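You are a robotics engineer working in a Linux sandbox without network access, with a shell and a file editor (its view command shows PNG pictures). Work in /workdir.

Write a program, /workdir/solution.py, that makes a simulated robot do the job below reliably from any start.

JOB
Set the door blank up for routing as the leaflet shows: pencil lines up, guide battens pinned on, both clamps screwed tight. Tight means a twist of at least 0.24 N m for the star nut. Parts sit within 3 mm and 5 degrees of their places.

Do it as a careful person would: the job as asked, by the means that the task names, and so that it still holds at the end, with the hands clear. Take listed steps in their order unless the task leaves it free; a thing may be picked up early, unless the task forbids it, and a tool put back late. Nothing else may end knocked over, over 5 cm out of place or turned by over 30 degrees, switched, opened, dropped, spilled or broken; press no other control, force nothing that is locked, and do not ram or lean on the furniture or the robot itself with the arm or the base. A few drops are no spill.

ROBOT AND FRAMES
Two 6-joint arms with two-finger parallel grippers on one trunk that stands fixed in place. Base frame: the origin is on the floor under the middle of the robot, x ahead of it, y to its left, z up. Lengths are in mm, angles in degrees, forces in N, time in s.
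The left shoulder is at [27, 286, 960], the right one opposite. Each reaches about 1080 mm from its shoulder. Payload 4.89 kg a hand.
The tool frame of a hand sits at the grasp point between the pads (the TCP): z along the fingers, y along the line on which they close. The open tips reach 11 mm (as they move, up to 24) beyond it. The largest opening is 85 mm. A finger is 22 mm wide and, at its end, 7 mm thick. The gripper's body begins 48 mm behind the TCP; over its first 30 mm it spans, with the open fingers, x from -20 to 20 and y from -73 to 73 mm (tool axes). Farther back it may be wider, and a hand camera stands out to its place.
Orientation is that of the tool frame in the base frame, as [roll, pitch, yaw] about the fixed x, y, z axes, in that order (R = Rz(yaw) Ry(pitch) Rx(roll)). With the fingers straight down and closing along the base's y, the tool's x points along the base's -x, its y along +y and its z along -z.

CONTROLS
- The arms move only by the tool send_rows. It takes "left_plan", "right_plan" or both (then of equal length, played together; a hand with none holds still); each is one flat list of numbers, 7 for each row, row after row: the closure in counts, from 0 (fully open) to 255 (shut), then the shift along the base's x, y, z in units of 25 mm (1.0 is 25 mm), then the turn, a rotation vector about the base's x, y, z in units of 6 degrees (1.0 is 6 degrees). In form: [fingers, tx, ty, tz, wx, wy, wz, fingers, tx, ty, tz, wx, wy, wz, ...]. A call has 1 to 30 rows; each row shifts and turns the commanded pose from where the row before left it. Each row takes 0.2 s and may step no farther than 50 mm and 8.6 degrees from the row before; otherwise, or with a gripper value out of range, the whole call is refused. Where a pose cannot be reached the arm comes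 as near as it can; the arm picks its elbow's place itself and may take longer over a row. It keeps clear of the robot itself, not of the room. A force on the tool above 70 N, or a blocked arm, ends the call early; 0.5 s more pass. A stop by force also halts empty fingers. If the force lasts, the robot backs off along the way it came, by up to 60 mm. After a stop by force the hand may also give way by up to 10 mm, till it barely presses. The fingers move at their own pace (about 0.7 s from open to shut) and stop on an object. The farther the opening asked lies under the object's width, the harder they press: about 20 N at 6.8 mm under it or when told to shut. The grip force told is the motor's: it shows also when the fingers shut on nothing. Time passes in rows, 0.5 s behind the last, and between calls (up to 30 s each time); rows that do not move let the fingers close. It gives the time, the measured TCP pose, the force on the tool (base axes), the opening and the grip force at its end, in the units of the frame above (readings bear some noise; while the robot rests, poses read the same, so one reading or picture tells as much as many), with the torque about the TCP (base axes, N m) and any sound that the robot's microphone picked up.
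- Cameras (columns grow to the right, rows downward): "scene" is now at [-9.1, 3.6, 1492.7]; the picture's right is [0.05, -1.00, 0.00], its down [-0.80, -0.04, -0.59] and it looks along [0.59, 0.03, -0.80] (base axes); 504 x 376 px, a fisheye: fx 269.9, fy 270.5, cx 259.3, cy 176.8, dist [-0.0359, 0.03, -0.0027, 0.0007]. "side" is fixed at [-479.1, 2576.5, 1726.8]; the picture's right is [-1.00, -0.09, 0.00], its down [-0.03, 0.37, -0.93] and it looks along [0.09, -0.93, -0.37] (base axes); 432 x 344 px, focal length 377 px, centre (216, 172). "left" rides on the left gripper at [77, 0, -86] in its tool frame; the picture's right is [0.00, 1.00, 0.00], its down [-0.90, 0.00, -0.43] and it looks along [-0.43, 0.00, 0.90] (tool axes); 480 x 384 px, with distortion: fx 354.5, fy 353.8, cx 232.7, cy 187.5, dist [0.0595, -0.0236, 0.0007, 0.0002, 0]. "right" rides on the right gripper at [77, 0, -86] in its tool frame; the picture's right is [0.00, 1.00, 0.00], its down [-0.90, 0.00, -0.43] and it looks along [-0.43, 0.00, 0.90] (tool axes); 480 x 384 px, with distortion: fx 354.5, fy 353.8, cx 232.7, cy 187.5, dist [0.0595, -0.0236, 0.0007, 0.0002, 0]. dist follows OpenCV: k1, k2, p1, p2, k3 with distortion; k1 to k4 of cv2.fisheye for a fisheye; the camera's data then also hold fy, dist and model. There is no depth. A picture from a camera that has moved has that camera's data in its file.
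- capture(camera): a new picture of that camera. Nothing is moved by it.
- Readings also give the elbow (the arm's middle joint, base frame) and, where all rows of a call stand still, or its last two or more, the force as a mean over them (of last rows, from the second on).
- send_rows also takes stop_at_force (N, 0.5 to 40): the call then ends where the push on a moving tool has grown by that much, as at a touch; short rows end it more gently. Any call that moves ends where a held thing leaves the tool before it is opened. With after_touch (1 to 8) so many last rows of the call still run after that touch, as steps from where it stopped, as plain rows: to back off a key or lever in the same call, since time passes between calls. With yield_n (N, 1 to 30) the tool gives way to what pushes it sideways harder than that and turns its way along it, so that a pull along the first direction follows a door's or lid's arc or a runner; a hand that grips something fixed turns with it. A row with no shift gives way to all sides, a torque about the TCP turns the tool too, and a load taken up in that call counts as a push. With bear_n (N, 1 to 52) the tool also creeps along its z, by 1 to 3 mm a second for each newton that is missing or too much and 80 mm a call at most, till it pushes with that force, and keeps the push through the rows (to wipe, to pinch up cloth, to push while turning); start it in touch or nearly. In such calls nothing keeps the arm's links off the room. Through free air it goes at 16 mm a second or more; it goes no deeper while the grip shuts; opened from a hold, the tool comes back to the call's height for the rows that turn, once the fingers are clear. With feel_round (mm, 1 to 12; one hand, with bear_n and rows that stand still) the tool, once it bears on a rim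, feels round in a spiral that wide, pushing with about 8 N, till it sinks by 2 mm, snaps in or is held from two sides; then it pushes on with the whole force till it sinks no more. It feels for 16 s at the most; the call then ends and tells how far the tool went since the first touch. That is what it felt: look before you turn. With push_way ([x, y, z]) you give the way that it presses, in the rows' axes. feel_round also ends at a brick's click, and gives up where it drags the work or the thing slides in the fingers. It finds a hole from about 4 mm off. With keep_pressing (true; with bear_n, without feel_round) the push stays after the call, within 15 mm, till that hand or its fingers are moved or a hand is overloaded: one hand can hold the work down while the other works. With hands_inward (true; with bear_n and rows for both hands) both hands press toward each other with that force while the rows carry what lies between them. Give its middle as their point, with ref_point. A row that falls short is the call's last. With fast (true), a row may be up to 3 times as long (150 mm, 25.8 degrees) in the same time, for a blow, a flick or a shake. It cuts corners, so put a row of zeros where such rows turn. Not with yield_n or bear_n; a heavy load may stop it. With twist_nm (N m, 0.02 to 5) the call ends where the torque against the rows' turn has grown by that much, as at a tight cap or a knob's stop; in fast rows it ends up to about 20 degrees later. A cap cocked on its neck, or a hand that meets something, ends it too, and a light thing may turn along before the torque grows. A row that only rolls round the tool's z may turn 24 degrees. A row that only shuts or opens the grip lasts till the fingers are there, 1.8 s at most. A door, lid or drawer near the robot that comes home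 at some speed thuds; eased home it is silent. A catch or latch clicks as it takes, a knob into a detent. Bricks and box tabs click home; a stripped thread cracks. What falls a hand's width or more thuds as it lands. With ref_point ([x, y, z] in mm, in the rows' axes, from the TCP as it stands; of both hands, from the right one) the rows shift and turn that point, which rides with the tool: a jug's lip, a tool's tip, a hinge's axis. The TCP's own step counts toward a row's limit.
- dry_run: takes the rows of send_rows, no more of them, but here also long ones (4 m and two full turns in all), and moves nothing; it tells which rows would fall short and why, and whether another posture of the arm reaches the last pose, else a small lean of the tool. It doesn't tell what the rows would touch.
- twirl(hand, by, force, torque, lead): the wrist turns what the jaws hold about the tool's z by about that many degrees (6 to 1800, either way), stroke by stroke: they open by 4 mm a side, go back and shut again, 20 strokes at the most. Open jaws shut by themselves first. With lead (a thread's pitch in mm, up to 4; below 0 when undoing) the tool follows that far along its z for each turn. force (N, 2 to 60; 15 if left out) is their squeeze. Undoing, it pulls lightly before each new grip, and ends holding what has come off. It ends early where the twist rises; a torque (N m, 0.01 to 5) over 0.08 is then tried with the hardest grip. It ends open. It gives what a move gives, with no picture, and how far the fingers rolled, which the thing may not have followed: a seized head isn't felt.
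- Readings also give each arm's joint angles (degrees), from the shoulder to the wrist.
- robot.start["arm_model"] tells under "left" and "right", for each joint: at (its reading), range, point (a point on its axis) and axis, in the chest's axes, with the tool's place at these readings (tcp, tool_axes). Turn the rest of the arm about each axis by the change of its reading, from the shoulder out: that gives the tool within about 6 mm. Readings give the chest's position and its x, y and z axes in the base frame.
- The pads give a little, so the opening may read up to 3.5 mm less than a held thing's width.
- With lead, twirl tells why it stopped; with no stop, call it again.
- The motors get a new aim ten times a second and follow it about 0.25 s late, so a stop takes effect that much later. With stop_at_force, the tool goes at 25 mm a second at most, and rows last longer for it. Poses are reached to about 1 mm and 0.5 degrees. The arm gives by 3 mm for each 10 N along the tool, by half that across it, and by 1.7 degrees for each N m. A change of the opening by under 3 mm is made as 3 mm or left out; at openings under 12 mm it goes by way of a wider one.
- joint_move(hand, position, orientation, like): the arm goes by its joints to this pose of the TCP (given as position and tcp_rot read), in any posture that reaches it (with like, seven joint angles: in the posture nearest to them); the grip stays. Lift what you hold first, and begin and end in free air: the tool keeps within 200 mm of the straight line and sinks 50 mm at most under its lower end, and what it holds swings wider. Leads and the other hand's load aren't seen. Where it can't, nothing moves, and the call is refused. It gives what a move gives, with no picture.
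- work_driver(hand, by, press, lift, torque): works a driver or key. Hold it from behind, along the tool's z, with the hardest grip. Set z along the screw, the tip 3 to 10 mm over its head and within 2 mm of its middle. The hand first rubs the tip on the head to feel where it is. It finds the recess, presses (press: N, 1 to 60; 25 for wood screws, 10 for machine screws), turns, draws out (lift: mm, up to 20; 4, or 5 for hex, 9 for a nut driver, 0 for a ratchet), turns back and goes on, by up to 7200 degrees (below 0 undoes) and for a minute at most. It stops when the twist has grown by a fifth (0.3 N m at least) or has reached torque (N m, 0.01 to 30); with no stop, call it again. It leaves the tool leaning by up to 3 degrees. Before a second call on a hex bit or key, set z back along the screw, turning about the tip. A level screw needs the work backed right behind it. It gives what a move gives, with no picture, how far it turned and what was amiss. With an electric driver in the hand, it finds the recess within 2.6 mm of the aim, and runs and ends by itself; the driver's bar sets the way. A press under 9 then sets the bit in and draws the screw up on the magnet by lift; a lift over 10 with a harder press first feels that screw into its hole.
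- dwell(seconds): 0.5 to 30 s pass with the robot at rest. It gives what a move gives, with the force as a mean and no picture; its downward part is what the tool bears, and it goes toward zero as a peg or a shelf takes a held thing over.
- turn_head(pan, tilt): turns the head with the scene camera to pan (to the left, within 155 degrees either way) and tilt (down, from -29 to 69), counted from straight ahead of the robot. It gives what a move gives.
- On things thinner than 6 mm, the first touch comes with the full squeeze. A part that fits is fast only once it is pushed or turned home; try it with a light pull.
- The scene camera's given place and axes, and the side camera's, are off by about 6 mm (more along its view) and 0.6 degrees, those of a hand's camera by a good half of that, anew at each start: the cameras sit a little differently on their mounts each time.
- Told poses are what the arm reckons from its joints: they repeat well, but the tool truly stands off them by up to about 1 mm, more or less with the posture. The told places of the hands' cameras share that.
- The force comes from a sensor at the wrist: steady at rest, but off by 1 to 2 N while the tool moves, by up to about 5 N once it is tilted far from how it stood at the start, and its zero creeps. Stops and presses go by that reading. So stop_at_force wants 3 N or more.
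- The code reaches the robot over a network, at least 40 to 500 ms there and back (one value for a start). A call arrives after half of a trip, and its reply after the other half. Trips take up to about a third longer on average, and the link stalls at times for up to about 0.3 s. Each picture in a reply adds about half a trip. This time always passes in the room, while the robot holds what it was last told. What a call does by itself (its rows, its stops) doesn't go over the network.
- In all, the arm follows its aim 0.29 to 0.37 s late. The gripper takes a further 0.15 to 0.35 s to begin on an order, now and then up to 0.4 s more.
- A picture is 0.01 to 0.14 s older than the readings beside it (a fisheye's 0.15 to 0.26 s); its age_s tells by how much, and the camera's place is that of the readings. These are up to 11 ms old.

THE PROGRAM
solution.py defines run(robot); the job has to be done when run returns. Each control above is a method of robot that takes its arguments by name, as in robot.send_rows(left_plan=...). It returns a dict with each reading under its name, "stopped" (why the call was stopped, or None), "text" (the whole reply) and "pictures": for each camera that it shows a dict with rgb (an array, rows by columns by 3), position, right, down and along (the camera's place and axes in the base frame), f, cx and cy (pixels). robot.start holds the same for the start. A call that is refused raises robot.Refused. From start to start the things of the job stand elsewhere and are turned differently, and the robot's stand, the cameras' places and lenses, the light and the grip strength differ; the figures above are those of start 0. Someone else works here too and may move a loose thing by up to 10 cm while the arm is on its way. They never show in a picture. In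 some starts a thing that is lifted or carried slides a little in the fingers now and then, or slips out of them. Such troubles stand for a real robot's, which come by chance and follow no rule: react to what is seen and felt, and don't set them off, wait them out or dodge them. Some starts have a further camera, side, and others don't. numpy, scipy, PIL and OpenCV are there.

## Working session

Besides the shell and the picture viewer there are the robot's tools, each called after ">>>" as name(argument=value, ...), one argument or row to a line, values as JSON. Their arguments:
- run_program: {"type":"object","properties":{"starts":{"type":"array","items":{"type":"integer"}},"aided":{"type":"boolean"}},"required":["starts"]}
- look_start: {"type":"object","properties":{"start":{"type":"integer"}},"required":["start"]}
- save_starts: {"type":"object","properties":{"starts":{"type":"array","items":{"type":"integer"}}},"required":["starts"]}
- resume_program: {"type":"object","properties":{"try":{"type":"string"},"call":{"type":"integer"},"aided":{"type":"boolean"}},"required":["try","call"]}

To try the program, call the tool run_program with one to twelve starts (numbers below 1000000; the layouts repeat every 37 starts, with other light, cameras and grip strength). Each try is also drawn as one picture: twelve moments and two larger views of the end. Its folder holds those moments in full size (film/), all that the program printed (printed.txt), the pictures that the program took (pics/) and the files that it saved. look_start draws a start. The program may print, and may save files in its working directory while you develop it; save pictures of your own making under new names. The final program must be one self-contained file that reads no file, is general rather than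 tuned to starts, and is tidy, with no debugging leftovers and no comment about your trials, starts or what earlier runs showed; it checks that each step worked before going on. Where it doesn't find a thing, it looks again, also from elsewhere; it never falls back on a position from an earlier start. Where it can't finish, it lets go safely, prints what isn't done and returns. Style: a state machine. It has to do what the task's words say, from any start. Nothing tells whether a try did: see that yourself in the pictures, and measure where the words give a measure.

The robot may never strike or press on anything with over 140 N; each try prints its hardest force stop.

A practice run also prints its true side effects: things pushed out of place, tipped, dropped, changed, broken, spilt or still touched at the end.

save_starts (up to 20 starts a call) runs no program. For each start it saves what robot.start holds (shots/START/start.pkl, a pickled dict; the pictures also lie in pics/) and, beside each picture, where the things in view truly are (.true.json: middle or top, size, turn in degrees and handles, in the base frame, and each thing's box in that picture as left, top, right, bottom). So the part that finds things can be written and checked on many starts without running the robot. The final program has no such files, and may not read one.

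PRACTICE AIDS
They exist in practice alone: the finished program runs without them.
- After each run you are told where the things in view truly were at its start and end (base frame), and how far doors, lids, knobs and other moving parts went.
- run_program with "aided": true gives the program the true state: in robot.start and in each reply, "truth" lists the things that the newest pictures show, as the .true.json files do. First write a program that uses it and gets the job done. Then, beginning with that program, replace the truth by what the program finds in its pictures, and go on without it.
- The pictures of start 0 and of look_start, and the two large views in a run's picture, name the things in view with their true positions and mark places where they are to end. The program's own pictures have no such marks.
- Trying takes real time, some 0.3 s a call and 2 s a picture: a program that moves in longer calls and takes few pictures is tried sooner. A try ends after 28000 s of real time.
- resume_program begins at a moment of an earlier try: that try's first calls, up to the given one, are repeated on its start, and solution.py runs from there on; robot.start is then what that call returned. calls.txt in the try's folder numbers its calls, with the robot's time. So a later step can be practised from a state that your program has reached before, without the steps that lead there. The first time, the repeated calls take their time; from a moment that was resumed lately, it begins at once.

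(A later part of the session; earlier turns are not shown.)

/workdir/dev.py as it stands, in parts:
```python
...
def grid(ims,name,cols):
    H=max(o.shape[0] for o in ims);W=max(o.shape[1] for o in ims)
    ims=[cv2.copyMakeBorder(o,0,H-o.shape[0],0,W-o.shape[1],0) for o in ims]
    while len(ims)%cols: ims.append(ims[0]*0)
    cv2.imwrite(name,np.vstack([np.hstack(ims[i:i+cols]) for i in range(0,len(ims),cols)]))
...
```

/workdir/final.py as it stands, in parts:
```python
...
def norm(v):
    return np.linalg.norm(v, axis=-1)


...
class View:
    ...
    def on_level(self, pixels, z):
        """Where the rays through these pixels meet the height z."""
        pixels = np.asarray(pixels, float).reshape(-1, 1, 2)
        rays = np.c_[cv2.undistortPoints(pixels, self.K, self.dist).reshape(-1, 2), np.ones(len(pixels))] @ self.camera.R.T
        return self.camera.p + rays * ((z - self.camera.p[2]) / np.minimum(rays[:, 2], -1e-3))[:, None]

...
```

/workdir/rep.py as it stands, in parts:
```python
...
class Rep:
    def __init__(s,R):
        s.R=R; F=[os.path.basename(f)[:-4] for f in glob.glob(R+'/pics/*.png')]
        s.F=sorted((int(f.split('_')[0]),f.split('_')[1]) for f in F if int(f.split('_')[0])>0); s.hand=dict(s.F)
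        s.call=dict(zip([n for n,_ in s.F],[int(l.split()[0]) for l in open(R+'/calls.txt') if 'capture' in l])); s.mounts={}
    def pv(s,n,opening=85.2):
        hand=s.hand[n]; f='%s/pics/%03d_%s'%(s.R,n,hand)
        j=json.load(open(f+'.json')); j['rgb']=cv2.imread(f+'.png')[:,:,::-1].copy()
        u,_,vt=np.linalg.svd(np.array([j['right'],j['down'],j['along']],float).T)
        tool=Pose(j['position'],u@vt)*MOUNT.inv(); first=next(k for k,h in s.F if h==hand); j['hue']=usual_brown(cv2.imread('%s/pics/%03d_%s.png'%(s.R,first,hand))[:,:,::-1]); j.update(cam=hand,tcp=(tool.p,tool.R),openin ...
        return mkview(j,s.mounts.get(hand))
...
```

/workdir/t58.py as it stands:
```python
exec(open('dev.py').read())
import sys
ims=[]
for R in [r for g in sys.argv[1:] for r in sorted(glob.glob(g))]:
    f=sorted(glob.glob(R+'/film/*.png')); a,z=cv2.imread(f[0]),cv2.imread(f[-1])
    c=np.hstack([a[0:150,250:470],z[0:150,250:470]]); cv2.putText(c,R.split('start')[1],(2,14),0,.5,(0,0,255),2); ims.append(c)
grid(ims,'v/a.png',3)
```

>>> run_program(
  starts=[260,261,262,263,264,265,266,267,268,269,270,271],
)

```text
start 260: the program ran to its end; ended at 1252 s after 481 calls; force stops 0; side effects: none; picture: runs/045_start260/film.png
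truly, at the start (base frame, mm): door blank middle [892.0, 293.0, 768.0], turned 1.0 degrees; guide pin middle [615.0, 257.0, 747.0], turned -142.0 degrees; guide pin middle [751.0, 475.0, 747.0], turned -150.0 degrees; guide pin middle [704.0, 258.0, 747.0], turned 154.0 degrees; guide pin middle [634.0, 431.0, 747.0], turned -124.0 degrees; backing strip middle [678.0, 87.0, 749.0], turned -95.0 degrees; long guide batten middle [845.0, -265.0, 748.0], turned -3.0 degrees; short guide batten middle [974.0, -399.0, 748.0], turned -88.0 degrees; clamp bar middle [755.0, -572.0, 746.0], turned 66.0 degrees; backing strip middle [665.0, -197.0, 749.0], turned -88.0 degrees; long guide batten middle [922.0, -338.0, 748.0], turned 6.0 degrees; short guide batten middle [976.0, -451.0, 748.0], turned -96.0 degrees; clamp bar middle [970.0, -530.0, 746.0], turned -103.0 degrees; star nut middle [713.0, -373.0, 750.0], turned 104.0 degrees; star nut middle [724.0, -491.0, 750.0], turned 114.0 degrees; guide pin block middle [670.0, 315.0, 751.0], turned -90.0 degrees
truly, at the end (base frame, mm): door blank middle [840.0, -40.0, 779.0], turned 90.0 degrees; guide pin middle [913.0, 68.0, 795.0], turned 66.0 degrees; guide pin middle [767.0, -149.0, 795.0], turned 54.0 degrees; guide pin middle [767.0, 68.0, 795.0], turned -9.0 degrees; guide pin middle [913.0, -148.0, 795.0], turned 69.0 degrees; backing strip middle [784.0, -40.0, 764.0], turned -90.0 degrees; long guide batten middle [767.0, -40.0, 793.0], turned 90.0 degrees; short guide batten middle [840.0, -148.0, 793.0], turned -90.0 degrees; clamp bar middle [840.0, 105.0, 807.0], turned -90.0 degrees; backing strip middle [897.0, -40.0, 764.0], turned -90.0 degrees; long guide batten middle [913.0, -40.0, 793.0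], turned 90.0 degrees; short guide batten middle [840.0, 68.0, 793.0], turned -90.0 degrees; clamp bar middle [840.0, -187.0, 807.0], turned 90.0 degrees; star nut middle [840.0, 106.0, 823.0], turned 135.0 degrees; star nut middle [840.0, -186.0, 823.0], turned 82.0 degrees
truly, parts that move: green box right inner wall turns from 90 (shut) to 0 (open) degrees: 0 at the start, 0 to 0 on the way, 0 at the end; green box right front ear turns from 90 (shut) to 0 (open) degrees: -0 at the start, -0 to -0 on the way, -0 at the end

start 261: the program ran to its end; ended at 1182 s after 472 calls; force stops 0; side effects: none; picture: runs/045_start261/film.png
truly, at the start (base frame, mm): door blank middle [915.0, 314.0, 768.0], turned -2.0 degrees; guide pin middle [607.0, 250.0, 747.0], turned 105.0 degrees; guide pin middle [766.0, 175.0, 747.0], turned 83.0 degrees; guide pin middle [752.0, 445.0, 747.0], turned 64.0 degrees; guide pin middle [741.0, 331.0, 747.0], turned 148.0 degrees; backing strip middle [686.0, 97.0, 749.0], turned -88.0 degrees; long guide batten middle [852.0, -269.0, 748.0], turned -9.0 degrees; short guide batten middle [959.0, -414.0, 748.0], turned -78.0 degrees; clamp bar middle [645.0, -505.0, 746.0], turned 54.0 degrees; backing strip middle [662.0, -195.0, 749.0], turned -83.0 degrees; long guide batten middle [847.0, -330.0, 748.0], turned 0.0 degrees; short guide batten middle [927.0, -553.0, 748.0], turned 127.0 degrees; clamp bar middle [773.0, -405.0, 746.0], turned -93.0 degrees; star nut middle [710.0, -390.0, 750.0], turned -20.0 degrees; star nut middle [797.0, -480.0, 750.0], turned -178.0 degrees; guide pin block middle [670.0, 315.0, 751.0], turned -90.0 degrees
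truly, at the end (base frame, mm): door blank middle [840.0, -40.0, 779.0], turned -90.0 degrees; guide pin middle [767.0, -148.0, 795.0], turned 60.0 degrees; guide pin middle [767.0, 68.0, 795.0], turned 41.0 degrees; guide pin middle [913.0, 68.0, 795.0], turned 70.0 degrees; guide pin middle [913.0, -148.0, 795.0], turned 68.0 degrees; backing strip middle [783.0, -40.0, 764.0], turned -90.0 degrees; long guide batten middle [766.0, -40.0, 793.0], turned -90.0 degrees; short guide batten middle [840.0, 68.0, 793.0], turned -90.0 degrees; clamp bar middle [840.0, -185.0, 807.0], turned 90.0 degrees; backing strip middle [897.0, -40.0, 764.0], turned -90.0 degrees; long guide batten middle [913.0, -41.0, 793.0], turned 90.0 degrees; short guide batten middle [840.0, -149.0, 793.0], turned -90.0 degrees; clamp bar middle [840.0, 105.0, 807.0], turned 90.0 degrees; star nut middle [840.0, 106.0, 823.0], turned 19.0 degrees; star nut middle [840.0, -186.0, 823.0], turned 151.0 degrees
truly, parts that move: green box right inner wall turns from 90 (shut) to 0 (open) degrees: 0 at the start, 0 to 0 on the way, 0 at the end

start 262: the program ran to its end; ended at 1400 s after 490 calls; force stops 0; side effects: none; picture: runs/045_start262/film.png
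truly, at the start (base frame, mm): door blank middle [933.0, 348.0, 768.0], turned 7.0 degrees; guide pin middle [730.0, 362.0, 747.0], turned 38.0 degrees; guide pin middle [817.0, 502.0, 747.0], turned -177.0 degrees; guide pin middle [710.0, 511.0, 747.0], turned 58.0 degrees; guide pin middle [795.0, 214.0, 747.0], turned -99.0 degrees; backing strip middle [664.0, 134.0, 749.0], turned -93.0 degrees; long guide batten middle [862.0, -228.0, 748.0], turned -7.0 degrees; short guide batten middle [887.0, -384.0, 748.0], turned 92.0 degrees; clamp bar middle [771.0, -522.0, 746.0], turned -65.0 degrees; backing strip middle [667.0, -128.0, 749.0], turned -83.0 degrees; long guide batten middle [855.0, -284.0, 748.0], turned 0.0 degrees; short guide batten middle [912.0, -498.0, 748.0], turned 104.0 degrees; clamp bar middle [887.0, -337.0, 746.0], turned -171.0 degrees; star nut middle [657.0, -375.0, 750.0], turned -44.0 degrees; star nut middle [648.0, -303.0, 750.0], turned 21.0 degrees; guide pin block middle [670.0, 365.0, 751.0], turned -90.0 degrees
truly, at the end (base frame, mm): door blank middle [840.0, 9.0, 779.0], turned 90.0 degrees; guide pin middle [913.0, 118.0, 795.0], turned 63.0 degrees; guide pin middle [767.0, 118.0, 795.0], turned 80.0 degrees; backing strip middle [783.0, 9.0, 764.0], turned -90.0 degrees; long guide batten middle [767.0, 10.0, 793.0], turned -90.0 degrees; short guide batten middle [840.0, 118.0, 793.0], turned 90.0 degrees; clamp bar middle [839.0, -137.0, 807.0], turned 90.0 degrees; backing strip middle [896.0, 10.0, 764.0], turned -90.0 degrees; long guide batten middle [913.0, 10.0, 793.0], turned 90.0 degrees; short guide batten middle [840.0, -98.0, 793.0], turned -90.0 degrees; clamp bar middle [839.0, 155.0, 807.0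], turned -90.0 degrees; star nut middle [840.0, 156.0, 823.0], turned -53.0 degrees; star nut middle [840.0, -136.0, 823.0], turned -43.0 degrees
truly, parts that move: green box right inner wall turns from 90 (shut) to 0 (open) degrees: 0 at the start, 0 to 0 on the way, 0 at the end

start 263: the program ran to its end; ended at 1365 s after 557 calls; force stops 0; side effects: none; picture: runs/045_start263/film.png
truly, at the start (base frame, mm): door blank middle [966.0, 344.0, 768.0], turned 3.0 degrees; guide pin middle [805.0, 250.0, 747.0], turned -66.0 degrees; guide pin middle [655.0, 409.0, 747.0], turned 20.0 degrees; guide pin middle [690.0, 241.0, 747.0], turned -145.0 degrees; guide pin middle [637.0, 497.0, 747.0], turned -143.0 degrees; backing strip middle [649.0, 143.0, 749.0], turned -89.0 degrees; long guide batten middle [862.0, -247.0, 748.0], turned 2.0 degrees; short guide batten middle [907.0, -346.0, 748.0], turned -91.0 degrees; clamp bar middle [782.0, -460.0, 746.0], turned -23.0 degrees; backing strip middle [666.0, -148.0, 749.0], turned -89.0 degrees; long guide batten middle [773.0, -298.0, 748.0], turned 1.0 degrees; short guide batten middle [951.0, -404.0, 748.0], turned -82.0 degrees; clamp bar middle [977.0, -492.0, 746.0], turned 115.0 degrees; star nut middle [699.0, -369.0, 750.0], turned 60.0 degrees; star nut middle [669.0, -496.0, 750.0], turned -23.0 degrees; guide pin block middle [767.0, 338.0, 751.0], turned -67.0 degrees
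truly, at the end (base frame, mm): door blank middle [840.0, 9.0, 779.0], turned -90.0 degrees; guide pin middle [767.0, 118.0, 795.0], turned -144.0 degrees; guide pin middle [913.0, 117.0, 795.0], turned 57.0 degrees; backing strip middle [896.0, 10.0, 764.0], turned -90.0 degrees; long guide batten middle [767.0, 10.0, 793.0], turned 90.0 degrees; short guide batten middle [840.0, 118.0, 793.0], turned -90.0 degrees; clamp bar middle [840.0, 156.0, 807.0], turned 90.0 degrees; backing strip middle [783.0, 10.0, 764.0], turned -90.0 degrees; long guide batten middle [913.0, 10.0, 793.0], turned 90.0 degrees; short guide batten middle [840.0, -98.0, 793.0], turned -90.0 degrees; clamp bar middle [840.0, -137.0, 807.0], turned -90.0 degrees; star nut middle [840.0, 156.0, 823.0], turned 69.0 degrees; star nut middle [840.0, -136.0, 823.0], turned 22.0 degrees
truly, parts that move: green box right inner wall turns from 90 (shut) to 0 (open) degrees: 0 at the start, 0 to 0 on the way, 0 at the end

start 264: the program ran to its end; ended at 1382 s after 501 calls; force stops 0; side effects: none; picture: runs/045_start264/film.png
truly, at the start (base frame, mm): door blank middle [850.0, 275.0, 768.0], turned 0.0 degrees; guide pin middle [714.0, 425.0, 747.0], turned -21.0 degrees; guide pin middle [658.0, 412.0, 747.0], turned -97.0 degrees; guide pin middle [773.0, 450.0, 747.0], turned -43.0 degrees; guide pin middle [603.0, 195.0, 747.0], turned 142.0 degrees; backing strip middle [685.0, 87.0, 749.0], turned -80.0 degrees; long guide batten middle [964.0, -32.0, 748.0], turned 86.0 degrees; short guide batten middle [1011.0, -309.0, 748.0], turned 87.0 degrees; clamp bar middle [653.0, -356.0, 746.0], turned -94.0 degrees; backing strip middle [670.0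, -175.0, 749.0], turned -90.0 degrees; long guide batten middle [868.0, -538.0, 748.0], turned -159.0 degrees; short guide batten middle [915.0, -413.0, 748.0], turned -114.0 degrees; clamp bar middle [786.0, -358.0, 746.0], turned -67.0 degrees; star nut middle [643.0, -447.0, 750.0], turned 101.0 degrees; star nut middle [718.0, -337.0, 750.0], turned -18.0 degrees; guide pin block middle [670.0, 315.0, 751.0], turned -90.0 degrees
truly, at the end (base frame, mm): door blank middle [841.0, -41.0, 779.0], turned 90.0 degrees; guide pin middle [767.0, -149.0, 795.0], turned 58.0 degrees; guide pin middle [767.0, 68.0, 795.0], turned 43.0 degrees; guide pin middle [913.0, 67.0, 795.0], turned 75.0 degrees; guide pin middle [913.0, -148.0, 795.0], turned 68.0 degrees; backing strip middle [783.0, -40.0, 764.0], turned -90.0 degrees; long guide batten middle [767.0, -41.0, 793.0], turned 90.0 degrees; short guide batten middle [840.0, -148.0, 793.0], turned 90.0 degrees; clamp bar middle [840.0, -186.0, 807.0], turned 90.0 degrees; backing strip middle [896.0, -40.0, 764.0], turned -90.0 degrees; long guide batten middle [913.0, -40.0, 793.0], turned 90.0 degrees; short guide batten middle [841.0, 68.0, 793.0], turned -90.0 degrees; clamp bar middle [840.0, 105.0, 807.0], turned 90.0 degrees; star nut middle [840.0, 106.0, 823.0], turned 128.0 degrees; star nut middle [840.0, -186.0, 823.0], turned -41.0 degrees
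truly, parts that move: green box right inner wall turns from 90 (shut) to 0 (open) degrees: 0 at the start, 0 to 0 on the way, 0 at the end

start 265: the program ran to its end; ended at 1348 s after 523 calls; force stops 0; side effects: none; picture: runs/045_start265/film.png
truly, at the start (base frame, mm): door blank middle [896.0, 301.0, 768.0], turned -2.0 degrees; guide pin middle [735.0, 101.0, 762.0], turned -88.0 degrees; guide pin middle [704.0, 435.0, 747.0], turned 57.0 degrees; guide pin middle [615.0, 294.0, 747.0], turned 28.0 degrees; guide pin middle [609.0, 11.0, 747.0], turned -105.0 degrees; backing strip middle [670.0, 95.0, 749.0], turned -90.0 degrees; long guide batten middle [893.0, -258.0, 748.0], turned 3.0 degrees; short guide batten middle [825.0, -400.0, 748.0], turned -90.0 degrees; clamp bar middle [749.0, -524.0, 746.0], turned -22.0 degrees; backing strip middle [667.0, -212.0, 749.0], turned -78.0 degrees; long guide batten middle [900.0, -333.0, 748.0], turned -2.0 degrees; short guide batten middle [866.0, -443.0, 748.0], turned -91.0 degrees; clamp bar middle [867.0, -507.0, 746.0], turned 172.0 degrees; star nut middle [744.0, -451.0, 750.0], turned -176.0 degrees; star nut middle [689.0, -439.0, 750.0], turned 105.0 degrees; guide pin block middle [670.0, 315.0, 751.0], turned -90.0 degrees
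truly, at the end (base frame, mm): door blank middle [840.0, -40.0, 779.0], turned -90.0 degrees; guide pin middle [767.0, 68.0, 795.0], turned 171.0 degrees; guide pin middle [913.0, -148.0, 795.0], turned 73.0 degrees; guide pin middle [767.0, -148.0, 795.0], turned 25.0 degrees; guide pin middle [914.0, 68.0, 795.0], turned 109.0 degrees; backing strip middle [784.0, -41.0, 764.0], turned -90.0 degrees; long guide batten middle [767.0, -40.0, 793.0], turned 90.0 degrees; short guide batten middle [841.0, 68.0, 793.0], turned -90.0 degrees; clamp bar middle [840.0, 105.0, 807.0], turned 90.0 degrees; backing strip middle [897.0, -41.0, 764.0], turned -90.0 degrees; long guide batten middle [913.0, -40.0, 793.0], turned 90.0 degrees; short guide batten middle [839.0, -148.0, 793.0], turned -90.0 degrees; clamp bar middle [840.0, -187.0, 807.0], turned -90.0 degrees; star nut middle [840.0, -186.0, 823.0], turned 147.0 degrees; star nut middle [840.0, 106.0, 823.0], turned 62.0 degrees

start 266: the program ran to its end; ended at 1590 s after 550 calls; force stops 0; side effects: none; picture: runs/045_start266/film.png
truly, at the start (base frame, mm): door blank middle [850.0, 301.0, 768.0], turned 13.0 degrees; guide pin middle [733.0, 164.0, 747.0], turned 134.0 degrees; guide pin middle [603.0, 270.0, 747.0], turned 159.0 degrees; guide pin middle [685.0, 445.0, 747.0], turned -73.0 degrees; guide pin middle [857.0, 209.0, 747.0], turned 55.0 degrees; backing strip middle [656.0, 102.0, 749.0], turned -86.0 degrees; long guide batten middle [880.0, -278.0, 748.0], turned -178.0 degrees; short guide batten middle [973.0, -403.0, 748.0], turned -88.0 degrees; clamp bar middle [654.0, -394.0, 746.0], turned -1.0 degrees; backing strip middle [642.0, -170.0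, 749.0], turned -91.0 degrees; long guide batten middle [833.0, -326.0, 748.0], turned -1.0 degrees; short guide batten middle [957.0, -534.0, 748.0], turned -12.0 degrees; clamp bar middle [748.0, -408.0, 746.0], turned -70.0 degrees; star nut middle [619.0, -476.0, 750.0], turned 19.0 degrees; star nut middle [781.0, -571.0, 750.0], turned 9.0 degrees; guide pin block middle [670.0, 315.0, 751.0], turned -90.0 degrees
truly, at the end (base frame, mm): door blank middle [841.0, -40.0, 779.0], turned 90.0 degrees; guide pin middle [914.0, -148.0, 795.0], turned 66.0 degrees; guide pin middle [767.0, 68.0, 795.0], turned -138.0 degrees; guide pin middle [913.0, 68.0, 795.0], turned 13.0 degrees; backing strip middle [784.0, -40.0, 764.0], turned -90.0 degrees; long guide batten middle [913.0, -40.0, 793.0], turned -90.0 degrees; short guide batten middle [840.0, 67.0, 793.0], turned -90.0 degrees; clamp bar middle [841.0, 105.0, 807.0], turned 90.0 degrees; backing strip middle [897.0, -40.0, 764.0], turned -90.0 degrees; long guide batten middle [767.0, -41.0, 793.0], turned 90.0 degrees; short guide batten middle [841.0, -149.0, 793.0], turned 90.0 degrees; clamp bar middle [840.0, -187.0, 807.0], turned 90.0 degrees; star nut middle [840.0, 106.0, 823.0], turned 72.0 degrees; star nut middle [840.0, -186.0, 823.0], turned 29.0 degrees
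truly, parts that move: green box right inner wall turns from 90 (shut) to 0 (open) degrees: 0 at the start, 0 to 0 on the way, 0 at the end; green box right front ear turns from 90 (shut) to 0 (open) degrees: -0 at the start, -0 to -0 on the way, -0 at the end

start 267: the program ran to its end; ended at 1354 s after 465 calls; force stops 0; side effects: none; picture: runs/045_start267/film.png
truly, at the start (base frame, mm): door blank middle [909.0, 295.0, 768.0], turned 6.0 degrees; guide pin middle [752.0, 420.0, 747.0], turned 0.0 degrees; guide pin middle [740.0, 357.0, 747.0], turned -158.0 degrees; guide pin middle [726.0, 155.0, 747.0], turned 4.0 degrees; guide pin middle [643.0, 472.0, 747.0], turned -98.0 degrees; backing strip middle [659.0, 88.0, 749.0], turned -92.0 degrees; long guide batten middle [867.0, -271.0, 748.0], turned 7.0 degrees; short guide batten middle [1038.0, -467.0, 748.0], turned -145.0 degrees; clamp bar middle [724.0, -386.0, 746.0], turned 4.0 degrees; backing strip middle [674.0, -169.0, 749.0], turned -87.0 degrees; long guide batten middle [840.0, -334.0, 748.0], turned 0.0 degrees; short guide batten middle [941.0, -484.0, 748.0], turned 0.0 degrees; clamp bar middle [792.0, -463.0, 746.0], turned 87.0 degrees; star nut middle [730.0, -444.0, 750.0], turned 123.0 degrees; star nut middle [736.0, -589.0, 750.0], turned -50.0 degrees; guide pin block middle [670.0, 315.0, 751.0], turned -90.0 degrees
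truly, at the end (base frame, mm): door blank middle [840.0, -40.0, 779.0], turned 90.0 degrees; guide pin middle [913.0, -148.0, 795.0], turned 71.0 degrees; guide pin middle [913.0, 68.0, 795.0], turned 68.0 degrees; guide pin middle [767.0, 68.0, 795.0], turned 101.0 degrees; backing strip middle [897.0, -40.0, 764.0], turned -90.0 degrees; long guide batten middle [767.0, -40.0, 793.0], turned 90.0 degrees; short guide batten middle [840.0, -148.0, 793.0], turned -90.0 degrees; clamp bar middle [840.0, -186.0, 807.0], turned 90.0 degrees; backing strip middle [783.0, -40.0, 764.0], turned -90.0 degrees; long guide batten middle [913.0, -40.0, 793.0], turned 90.0 degrees; short guide batten middle [840.0, 67.0, 793.0], turned 90.0 degrees; clamp bar middle [839.0, 105.0, 807.0], turned -90.0 degrees; star nut middle [840.0, 106.0, 823.0], turned 124.0 degrees; star nut middle [840.0, -186.0, 823.0], turned -169.0 degrees
truly, parts that move: green box right inner wall turns from 90 (shut) to 0 (open) degrees: 0 at the start, 0 to 0 on the way, 0 at the end; green box right front ear turns from 90 (shut) to 0 (open) degrees: -0 at the start, -0 to -0 on the way, -0 at the end

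start 268: the program ran to its end; ended at 1265 s after 482 calls; force stops 0; side effects: none; picture: runs/045_start268/film.png
truly, at the start (base frame, mm): door blank middle [850.0, 275.0, 768.0], turned 0.0 degrees; guide pin middle [685.0, 419.0, 747.0], turned 76.0 degrees; guide pin middle [618.0, 291.0, 747.0], turned -173.0 degrees; backing strip middle [651.0, 98.0, 749.0], turned 77.0 degrees; long guide batten middle [957.0, -145.0, 748.0], turned 90.0 degrees; short guide batten middle [859.0, -374.0, 748.0], turned -84.0 degrees; clamp bar middle [838.0, -550.0, 746.0], turned -39.0 degrees; backing strip middle [649.0, -211.0, 749.0], turned -91.0 degrees; long guide batten middle [826.0, -323.0, 748.0], turned 2.0 degrees; short guide batten middle [871.0, -443.0, 748.0], turned -98.0 degrees; clamp bar middle [713.0, -444.0, 746.0], turned 108.0 degrees; star nut middle [644.0, -425.0, 750.0], turned -33.0 degrees; star nut middle [643.0, -513.0, 750.0], turned -15.0 degrees; guide pin block middle [670.0, 315.0, 751.0], turned -90.0 degrees; blank rest middle [850.0, 275.0, 751.0], turned 0.0 degrees
truly, at the end (base frame, mm): door blank middle [840.0, -40.0, 779.0], turned 90.0 degrees; guide pin middle [913.0, 68.0, 795.0], turned 73.0 degrees; guide pin middle [767.0, 68.0, 795.0], turned 96.0 degrees; guide pin middle [914.0, -148.0, 795.0], turned 75.0 degrees; backing strip middle [897.0, -40.0, 764.0], turned 90.0 degrees; long guide batten middle [767.0, -40.0, 793.0], turned -90.0 degrees; short guide batten middle [840.0, -148.0, 793.0], turned -90.0 degrees; clamp bar middle [840.0, -187.0, 807.0], turned 90.0 degrees; backing strip middle [783.0, -40.0, 764.0], turned -90.0 degrees; long guide batten middle [913.0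, -40.0, 793.0], turned 90.0 degrees; short guide batten middle [840.0, 68.0, 793.0], turned -90.0 degrees; clamp bar middle [840.0, 105.0, 807.0], turned -90.0 degrees; star nut middle [840.0, 106.0, 823.0], turned 7.0 degrees; star nut middle [840.0, -186.0, 823.0], turned -46.0 degrees
truly, parts that move: green box right inner wall turns from 90 (shut) to 0 (open) degrees: 0 at the start, 0 to 0 on the way, 0 at the end

start 269: the program ran to its end; ended at 1156 s after 452 calls; force stops 0; side effects: none; picture: runs/045_start269/film.png
truly, at the start (base frame, mm): door blank middle [850.0, 275.0, 768.0], turned 0.0 degrees; guide pin middle [824.0, 408.0, 747.0], turned -170.0 degrees; guide pin middle [956.0, 162.0, 747.0], turned 154.0 degrees; guide pin middle [598.0, 89.0, 747.0], turned 57.0 degrees; guide pin middle [658.0, 425.0, 747.0], turned -115.0 degrees; backing strip middle [670.0, 95.0, 749.0], turned -90.0 degrees; long guide batten middle [837.0, -277.0, 748.0], turned -4.0 degrees; short guide batten middle [696.0, -488.0, 748.0], turned -177.0 degrees; clamp bar middle [898.0, -539.0, 746.0], turned 99.0 degrees; backing strip middle [652.0, -179.0, 749.0], turned -94.0 degrees; long guide batten middle [799.0, -336.0, 748.0], turned 0.0 degrees; short guide batten middle [977.0, -416.0, 748.0], turned -63.0 degrees; clamp bar middle [749.0, -424.0, 746.0], turned -101.0 degrees; star nut middle [633.0, -489.0, 750.0], turned -59.0 degrees; star nut middle [815.0, -467.0, 750.0], turned 155.0 degrees; guide pin block middle [670.0, 315.0, 751.0], turned -90.0 degrees
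truly, at the end (base frame, mm): door blank middle [839.0, -40.0, 779.0], turned 90.0 degrees; guide pin middle [767.0, 68.0, 795.0], turned 81.0 degrees; guide pin middle [913.0, -148.0, 795.0], turned 69.0 degrees; guide pin middle [913.0, 68.0, 795.0], turned 72.0 degrees; backing strip middle [784.0, -40.0, 764.0], turned -90.0 degrees; long guide batten middle [767.0, -40.0, 793.0], turned 90.0 degrees; short guide batten middle [840.0, -148.0, 793.0], turned 90.0 degrees; clamp bar middle [840.0, 105.0, 807.0], turned -90.0 degrees; backing strip middle [897.0, -40.0, 764.0], turned -90.0 degrees; long guide batten middle [913.0, -40.0, 793.0], turned 90.0 degrees; short guide batten middle [840.0, 68.0, 793.0], turned -90.0 degrees; clamp bar middle [839.0, -187.0, 807.0], turned 90.0 degrees; star nut middle [840.0, -186.0, 823.0], turned -101.0 degrees; star nut middle [840.0, 106.0, 823.0], turned -175.0 degrees
truly, parts that move: green box right inner wall turns from 90 (shut) to 0 (open) degrees: 0 at the start, 0 to 0 on the way, 0 at the end; green box right front ear turns from 90 (shut) to 0 (open) degrees: -0 at the start, -0 to -0 on the way, -0 at the end

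start 270: the program ran to its end; ended at 1235 s after 474 calls; force stops 0; side effects: none; picture: runs/045_start270/film.png
truly, at the start (base frame, mm): door blank middle [850.0, 275.0, 768.0], turned 0.0 degrees; guide pin middle [799.0, 396.0, 747.0], turned -108.0 degrees; guide pin middle [709.0, 295.0, 747.0], turned 174.0 degrees; guide pin middle [777.0, 175.0, 747.0], turned 122.0 degrees; guide pin middle [746.0, 440.0, 747.0], turned -15.0 degrees; backing strip middle [667.0, 92.0, 749.0], turned -92.0 degrees; long guide batten middle [862.0, -269.0, 748.0], turned 7.0 degrees; short guide batten middle [946.0, -394.0, 748.0], turned -92.0 degrees; clamp bar middle [718.0, -473.0, 746.0], turned 16.0 degrees; backing strip middle [672.0, -179.0, 749.0], turned -82.0 degrees; long guide batten middle [885.0, -327.0, 748.0], turned -2.0 degrees; short guide batten middle [907.0, -442.0, 748.0], turned -91.0 degrees; clamp bar middle [823.0, -492.0, 746.0], turned 169.0 degrees; star nut middle [1001.0, -505.0, 750.0], turned 97.0 degrees; star nut middle [698.0, -396.0, 750.0], turned -155.0 degrees; guide pin block middle [670.0, 315.0, 751.0], turned -90.0 degrees
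truly, at the end (base frame, mm): door blank middle [840.0, -40.0, 779.0], turned 90.0 degrees; guide pin middle [913.0, 68.0, 795.0], turned 70.0 degrees; guide pin middle [767.0, -149.0, 795.0], turned -12.0 degrees; guide pin middle [767.0, 68.0, 795.0], turned 145.0 degrees; guide pin middle [913.0, -148.0, 795.0], turned 74.0 degrees; backing strip middle [897.0, -40.0, 764.0], turned 90.0 degrees; long guide batten middle [767.0, -40.0, 793.0], turned 90.0 degrees; short guide batten middle [840.0, 68.0, 793.0], turned -90.0 degrees; clamp bar middle [840.0, -186.0, 807.0], turned 90.0 degrees; backing strip middle [784.0, -40.0, 764.0], turned -90.0 degrees; long guide batten middle [913.0, -40.0, 793.0], turned 90.0 degrees; short guide batten middle [840.0, -148.0, 793.0], turned -90.0 degrees; clamp bar middle [840.0, 105.0, 807.0], turned -90.0 degrees; star nut middle [840.0, -186.0, 823.0], turned 75.0 degrees; star nut middle [840.0, 106.0, 823.0], turned -113.0 degrees
truly, parts that move: green box right inner wall turns from 90 (shut) to 0 (open) degrees: 0 at the start, 0 to 0 on the way, 0 at the end; green box right outer wall turns from 90 (shut) to 0 (open) degrees: -0 at the start, -0 to -0 on the way, -0 at the end

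start 271: the program ran to its end; ended at 1463 s after 510 calls; force stops 0; side effects: none; picture: runs/045_start271/film.png
truly, at the start (base frame, mm): door blank middle [935.0, 302.0, 768.0], turned -4.0 degrees; guide pin middle [893.0, 164.0, 747.0], turned 108.0 degrees; guide pin middle [765.0, 422.0, 747.0], turned 161.0 degrees; guide pin middle [738.0, 369.0, 747.0], turned -114.0 degrees; guide pin middle [690.0, 258.0, 747.0], turned -107.0 degrees; backing strip middle [649.0, 108.0, 749.0], turned -87.0 degrees; long guide batten middle [885.0, -273.0, 748.0], turned 7.0 degrees; short guide batten middle [857.0, -389.0, 748.0], turned -91.0 degrees; clamp bar middle [663.0, -414.0, 746.0], turned -77.0 degrees; backing strip middle [678.0, -190.0, 749.0], turned -87.0 degrees; long guide batten middle [861.0, -343.0, 748.0], turned -1.0 degrees; short guide batten middle [1055.0, -430.0, 748.0], turned -27.0 degrees; clamp bar middle [726.0, -470.0, 746.0], turned -103.0 degrees; star nut middle [887.0, -447.0, 750.0], turned 147.0 degrees; star nut middle [648.0, -516.0, 750.0], turned -35.0 degrees; guide pin block middle [737.0, 288.0, 751.0], turned -101.0 degrees
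truly, at the end (base frame, mm): door blank middle [840.0, -41.0, 779.0], turned -90.0 degrees; guide pin middle [767.0, 68.0, 795.0], turned 52.0 degrees; guide pin middle [913.0, -149.0, 795.0], turned 50.0 degrees; guide pin middle [767.0, -148.0, 795.0], turned 58.0 degrees; guide pin middle [913.0, 67.0, 795.0], turned 89.0 degrees; backing strip middle [897.0, -41.0, 764.0], turned -90.0 degrees; long guide batten middle [913.0, -41.0, 793.0], turned 90.0 degrees; short guide batten middle [840.0, 68.0, 793.0], turned -90.0 degrees; clamp bar middle [840.0, 105.0, 807.0], turned 90.0 degrees; backing strip middle [784.0, -40.0, 764.0], turned -90.0 degrees; long guide batten middle [767.0, -40.0, 793.0], turned 90.0 degrees; short guide batten middle [840.0, -149.0, 793.0], turned -90.0 degrees; clamp bar middle [840.0, -187.0, 807.0], turned 90.0 degrees; star nut middle [840.0, 106.0, 823.0], turned -176.0 degrees; star nut middle [840.0, -186.0, 823.0], turned -43.0 degrees
truly, parts that move: green box right inner wall turns from 90 (shut) to 0 (open) degrees: 0 at the start, 0 to 0 on the way, 0 at the end; green box right back ear turns from 90 (shut) to 0 (open) degrees: 0 at the start, 0 to 0 on the way, 0 at the end
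```

```bash
cd /workdir; cat runs/045_*/printed.txt | head; cmp solution.py sol_045.py && echo unchanged; wc -l v/r0.txt; grep -v "miss \[\] odd \[\] weak \[\]" v/r0.txt; python3 t58.py 'runs/045_*'; ls runs/045_start262 runs/045_start262/film; cat > t96.py <<'EOF'
exec(open('rep.py').read())
ims=[]
for R in sorted(glob.glob('runs/045_*')):
    r=Rep(R); n=[n for n,_ in r.F]
    for k in n[-2:]:
        im=r.pv(k).rgb.astype(np.uint8)[::-1,::-1,::-1].copy(); im=cv2.resize(im,None,fx=0.7,fy=0.7,interpolation=cv2.INTER_AREA); cv2.putText(im,R[-3:],(5,20),0,0.6,(0,0,255),2); ims.append(im)
grid(ims,'v/b.png',6)
EOF
python3 t96.py
```

```text
unchanged
60 v/r0.txt
044_start259 miss [] odd [] weak [('backing strip', 0.73)] clutter 130 31s
044_start258 miss ['door blank', 'backing strip', 'long batten', 'clamp bar'] odd [] weak [('backing strip', 0.59), ('long batten', 0.66), ('short batten', 0.75), ('short batten', 0.68), ('pin block', 0.71)] clutter 600 54s
044_start255 miss [] odd [] weak [('backing strip', 0.6)] clutter 123 137s
044_start251 miss [] odd [] weak [('backing strip', 0.7)] clutter 126 37s
044_start250 miss [] odd [] weak [('backing strip', 0.67)] clutter 126 26s
038_start232 miss [] odd [] weak [('backing strip', 0.72)] clutter 121 32s
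038_start228 miss [] odd [] weak [('backing strip', 0.68)] clutter 125 29s
038_start227 miss [] odd [] weak [('long batten', 0.7)] clutter 131 34s
035_start221 miss [] odd [] weak [('door blank', 0.63), ('backing strip', 0.69), ('long batten', 0.7)] clutter 35 47s
035_start216 miss [] odd [] weak [('backing strip', 0.75)] clutter 121 22s
035_start214 miss [] odd [] weak [('backing strip', 0.75)] clutter 126 25s
033_start209 miss [] odd [] weak [('backing strip', 0.74)] clutter 123 25s
runs/045_start262:
calls.txt
film
film.png
pics
printed.txt
solution.py

runs/045_start262/film:
00_0s.png
01_54s.png
02_111s.png
03_153s.png
04_224s.png
05_319s.png
06_451s.png
07_620s.png
08_852s.png
09_998s.png
10_1215s.png
11_1400s.png
```

View /workdir/v/a.png

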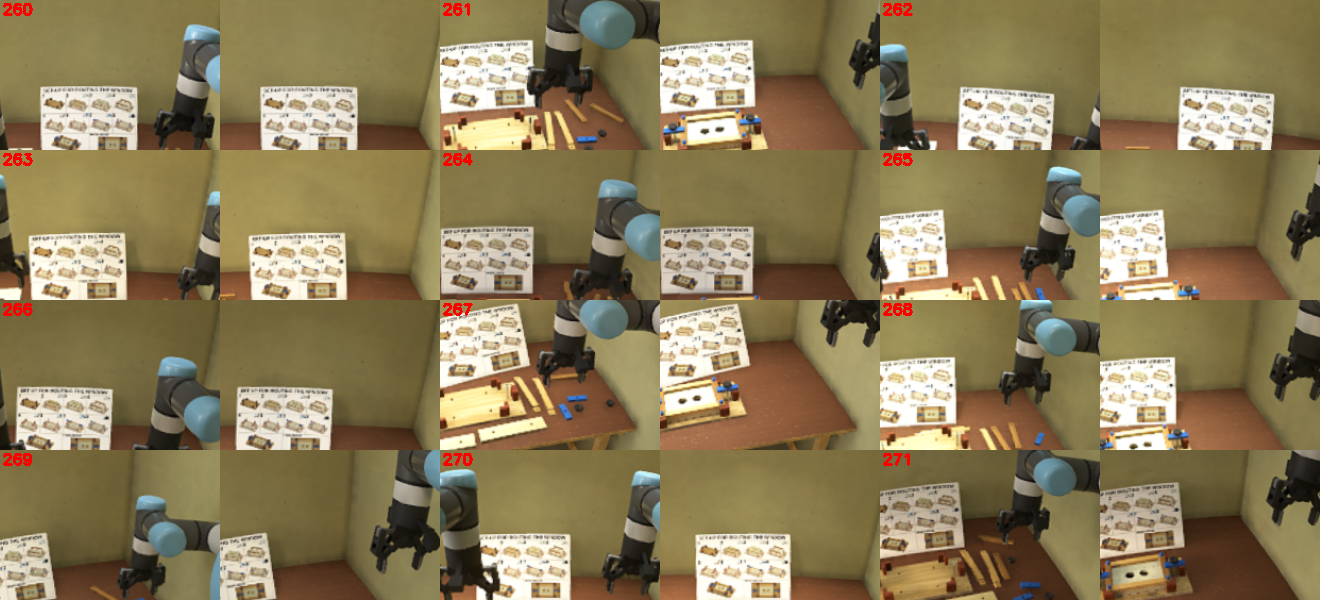

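View /workdir/v/b.png

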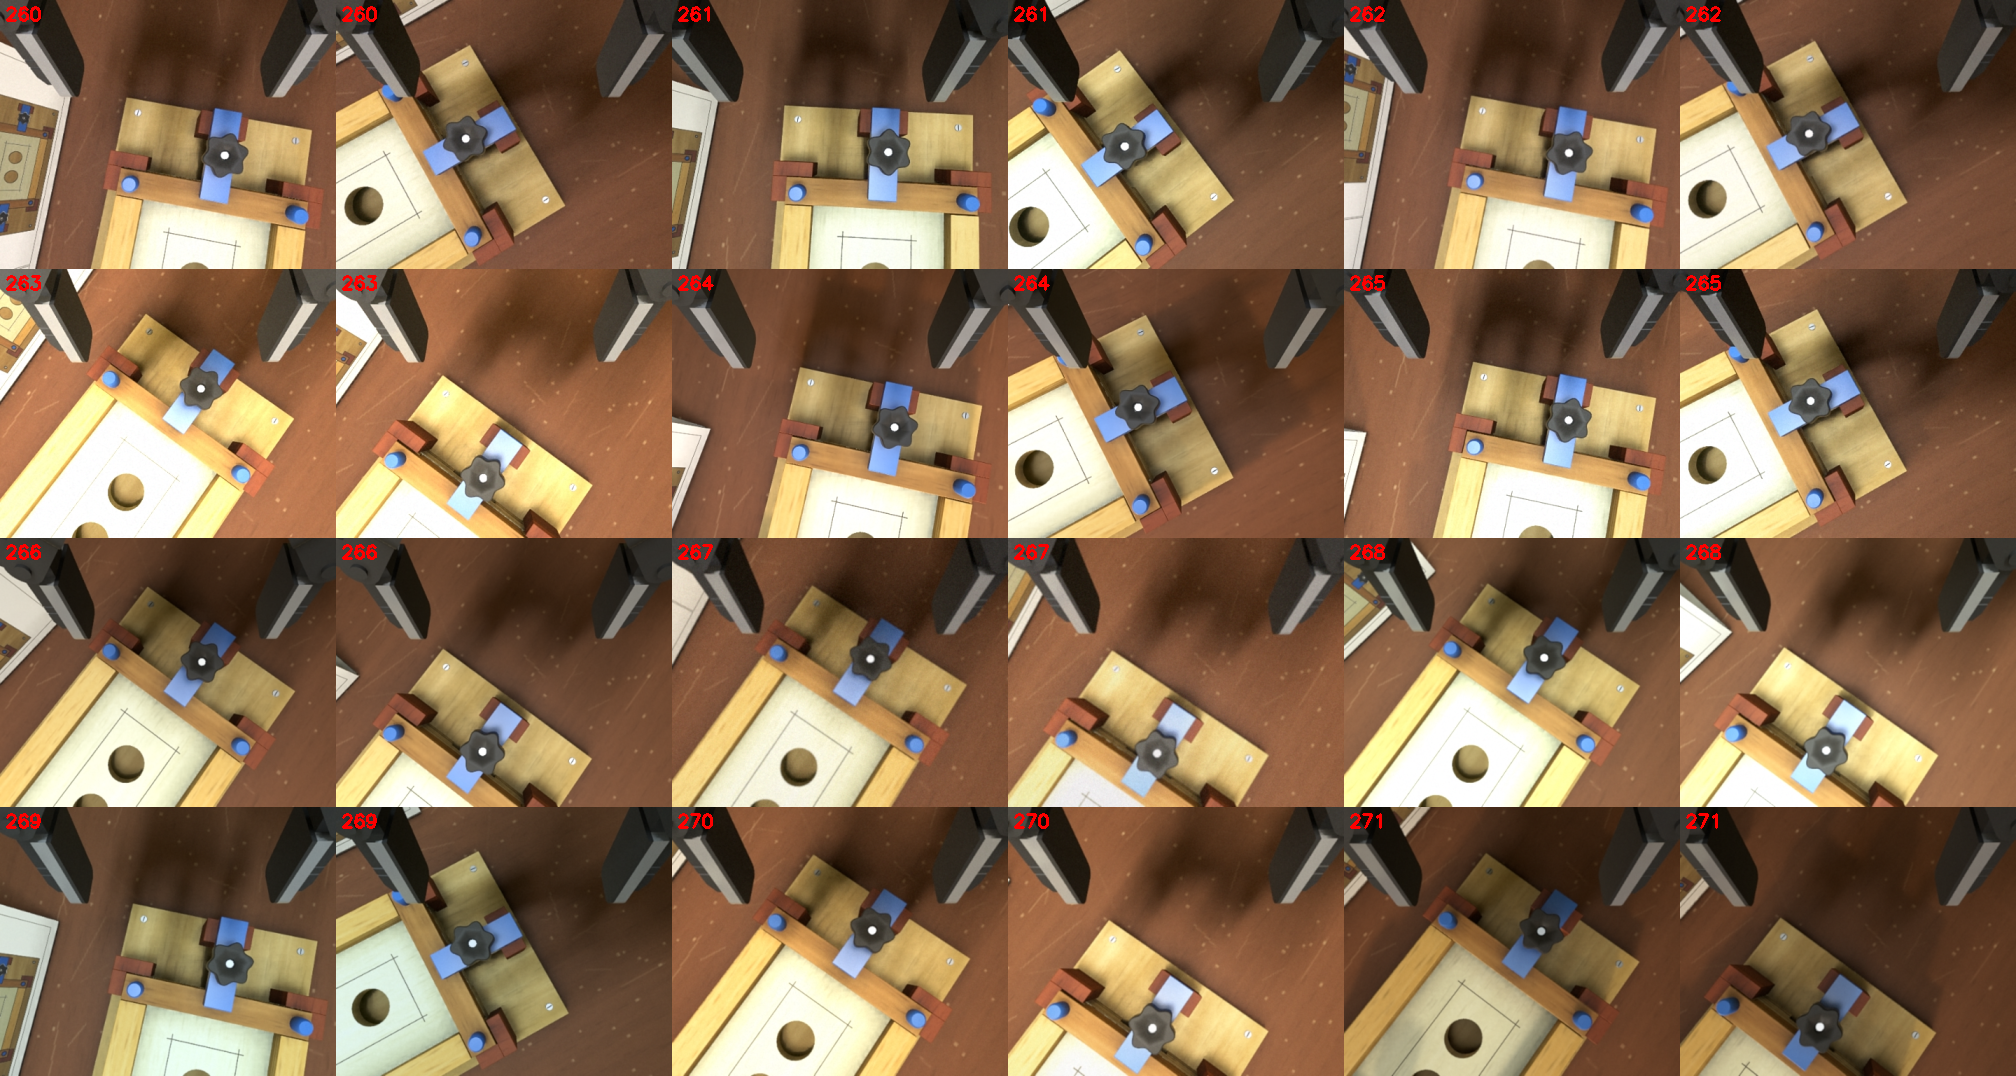

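```bash
cd /workdir && cat > t97.py <<'EOF'
exec(open('rep.py').read())
ims=[]
for R in sorted(glob.glob('runs/045_*')):
    r=Rep(R); n=[n for n,_ in r.F]
    def aim(k):
        v=r.pv(k); return v.on_level([(240,170)],800)[0], v.camera.p[2]
    jy=10 if R[-3:] in('262','263') else -40
    best=min(n[-8:],key=lambda k:norm(aim(k)[0][:2]-(840,jy+146)))
    im=r.pv(best).rgb.astype(np.uint8)[::-1,::-1,::-1].copy(); im=cv2.resize(im,None,fx=0.75,fy=0.75,interpolation=cv2.INTER_AREA); cv2.putText(im,R[-3:],(5,20),0,0.6,(0,0,255),2); ims.append(im)
    names=[l.split()[3] for l in open(R+'/calls.txt')]
    print(R[-3:],len(n),{k:names.count(k) for k in set(names)})
grid(ims,'v/b.png',4)
for s in ('263','266','265','271','264','262'):
    r=Rep('runs/045_start'+s); ims=[]
    for n,h in r.F[15:]:
        im=cv2.resize(cv2.imread('%s/pics/%03d_%s.png'%(r.R,n,h))[::-1,::-1],None,fx=0.24,fy=0.24,interpolation=cv2.INTER_AREA); cv2.putText(im,str(n),(2,10),0,0.35,(0,255,0),1); ims.append(im)
    grid(ims,'v/s%s.png'%s,17)
EOF
python3 t97.py
```

```text
260 129 {'send_rows': 346, 'capture': 129, 'twirl': 6}
261 130 {'send_rows': 336, 'capture': 130, 'twirl': 6}
262 135 {'send_rows': 349, 'capture': 135, 'twirl': 6}
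263 150 {'send_rows': 401, 'capture': 150, 'twirl': 6}
264 133 {'send_rows': 362, 'capture': 133, 'twirl': 6}
265 139 {'send_rows': 378, 'capture': 139, 'twirl': 6}
266 144 {'send_rows': 400, 'capture': 144, 'twirl': 6}
267 127 {'send_rows': 332, 'capture': 127, 'twirl': 6}
268 128 {'send_rows': 348, 'capture': 128, 'twirl': 6}
269 122 {'send_rows': 324, 'capture': 122, 'twirl': 6}
270 127 {'send_rows': 341, 'capture': 127, 'twirl': 6}
271 135 {'send_rows': 369, 'capture': 135, 'twirl': 6}
```

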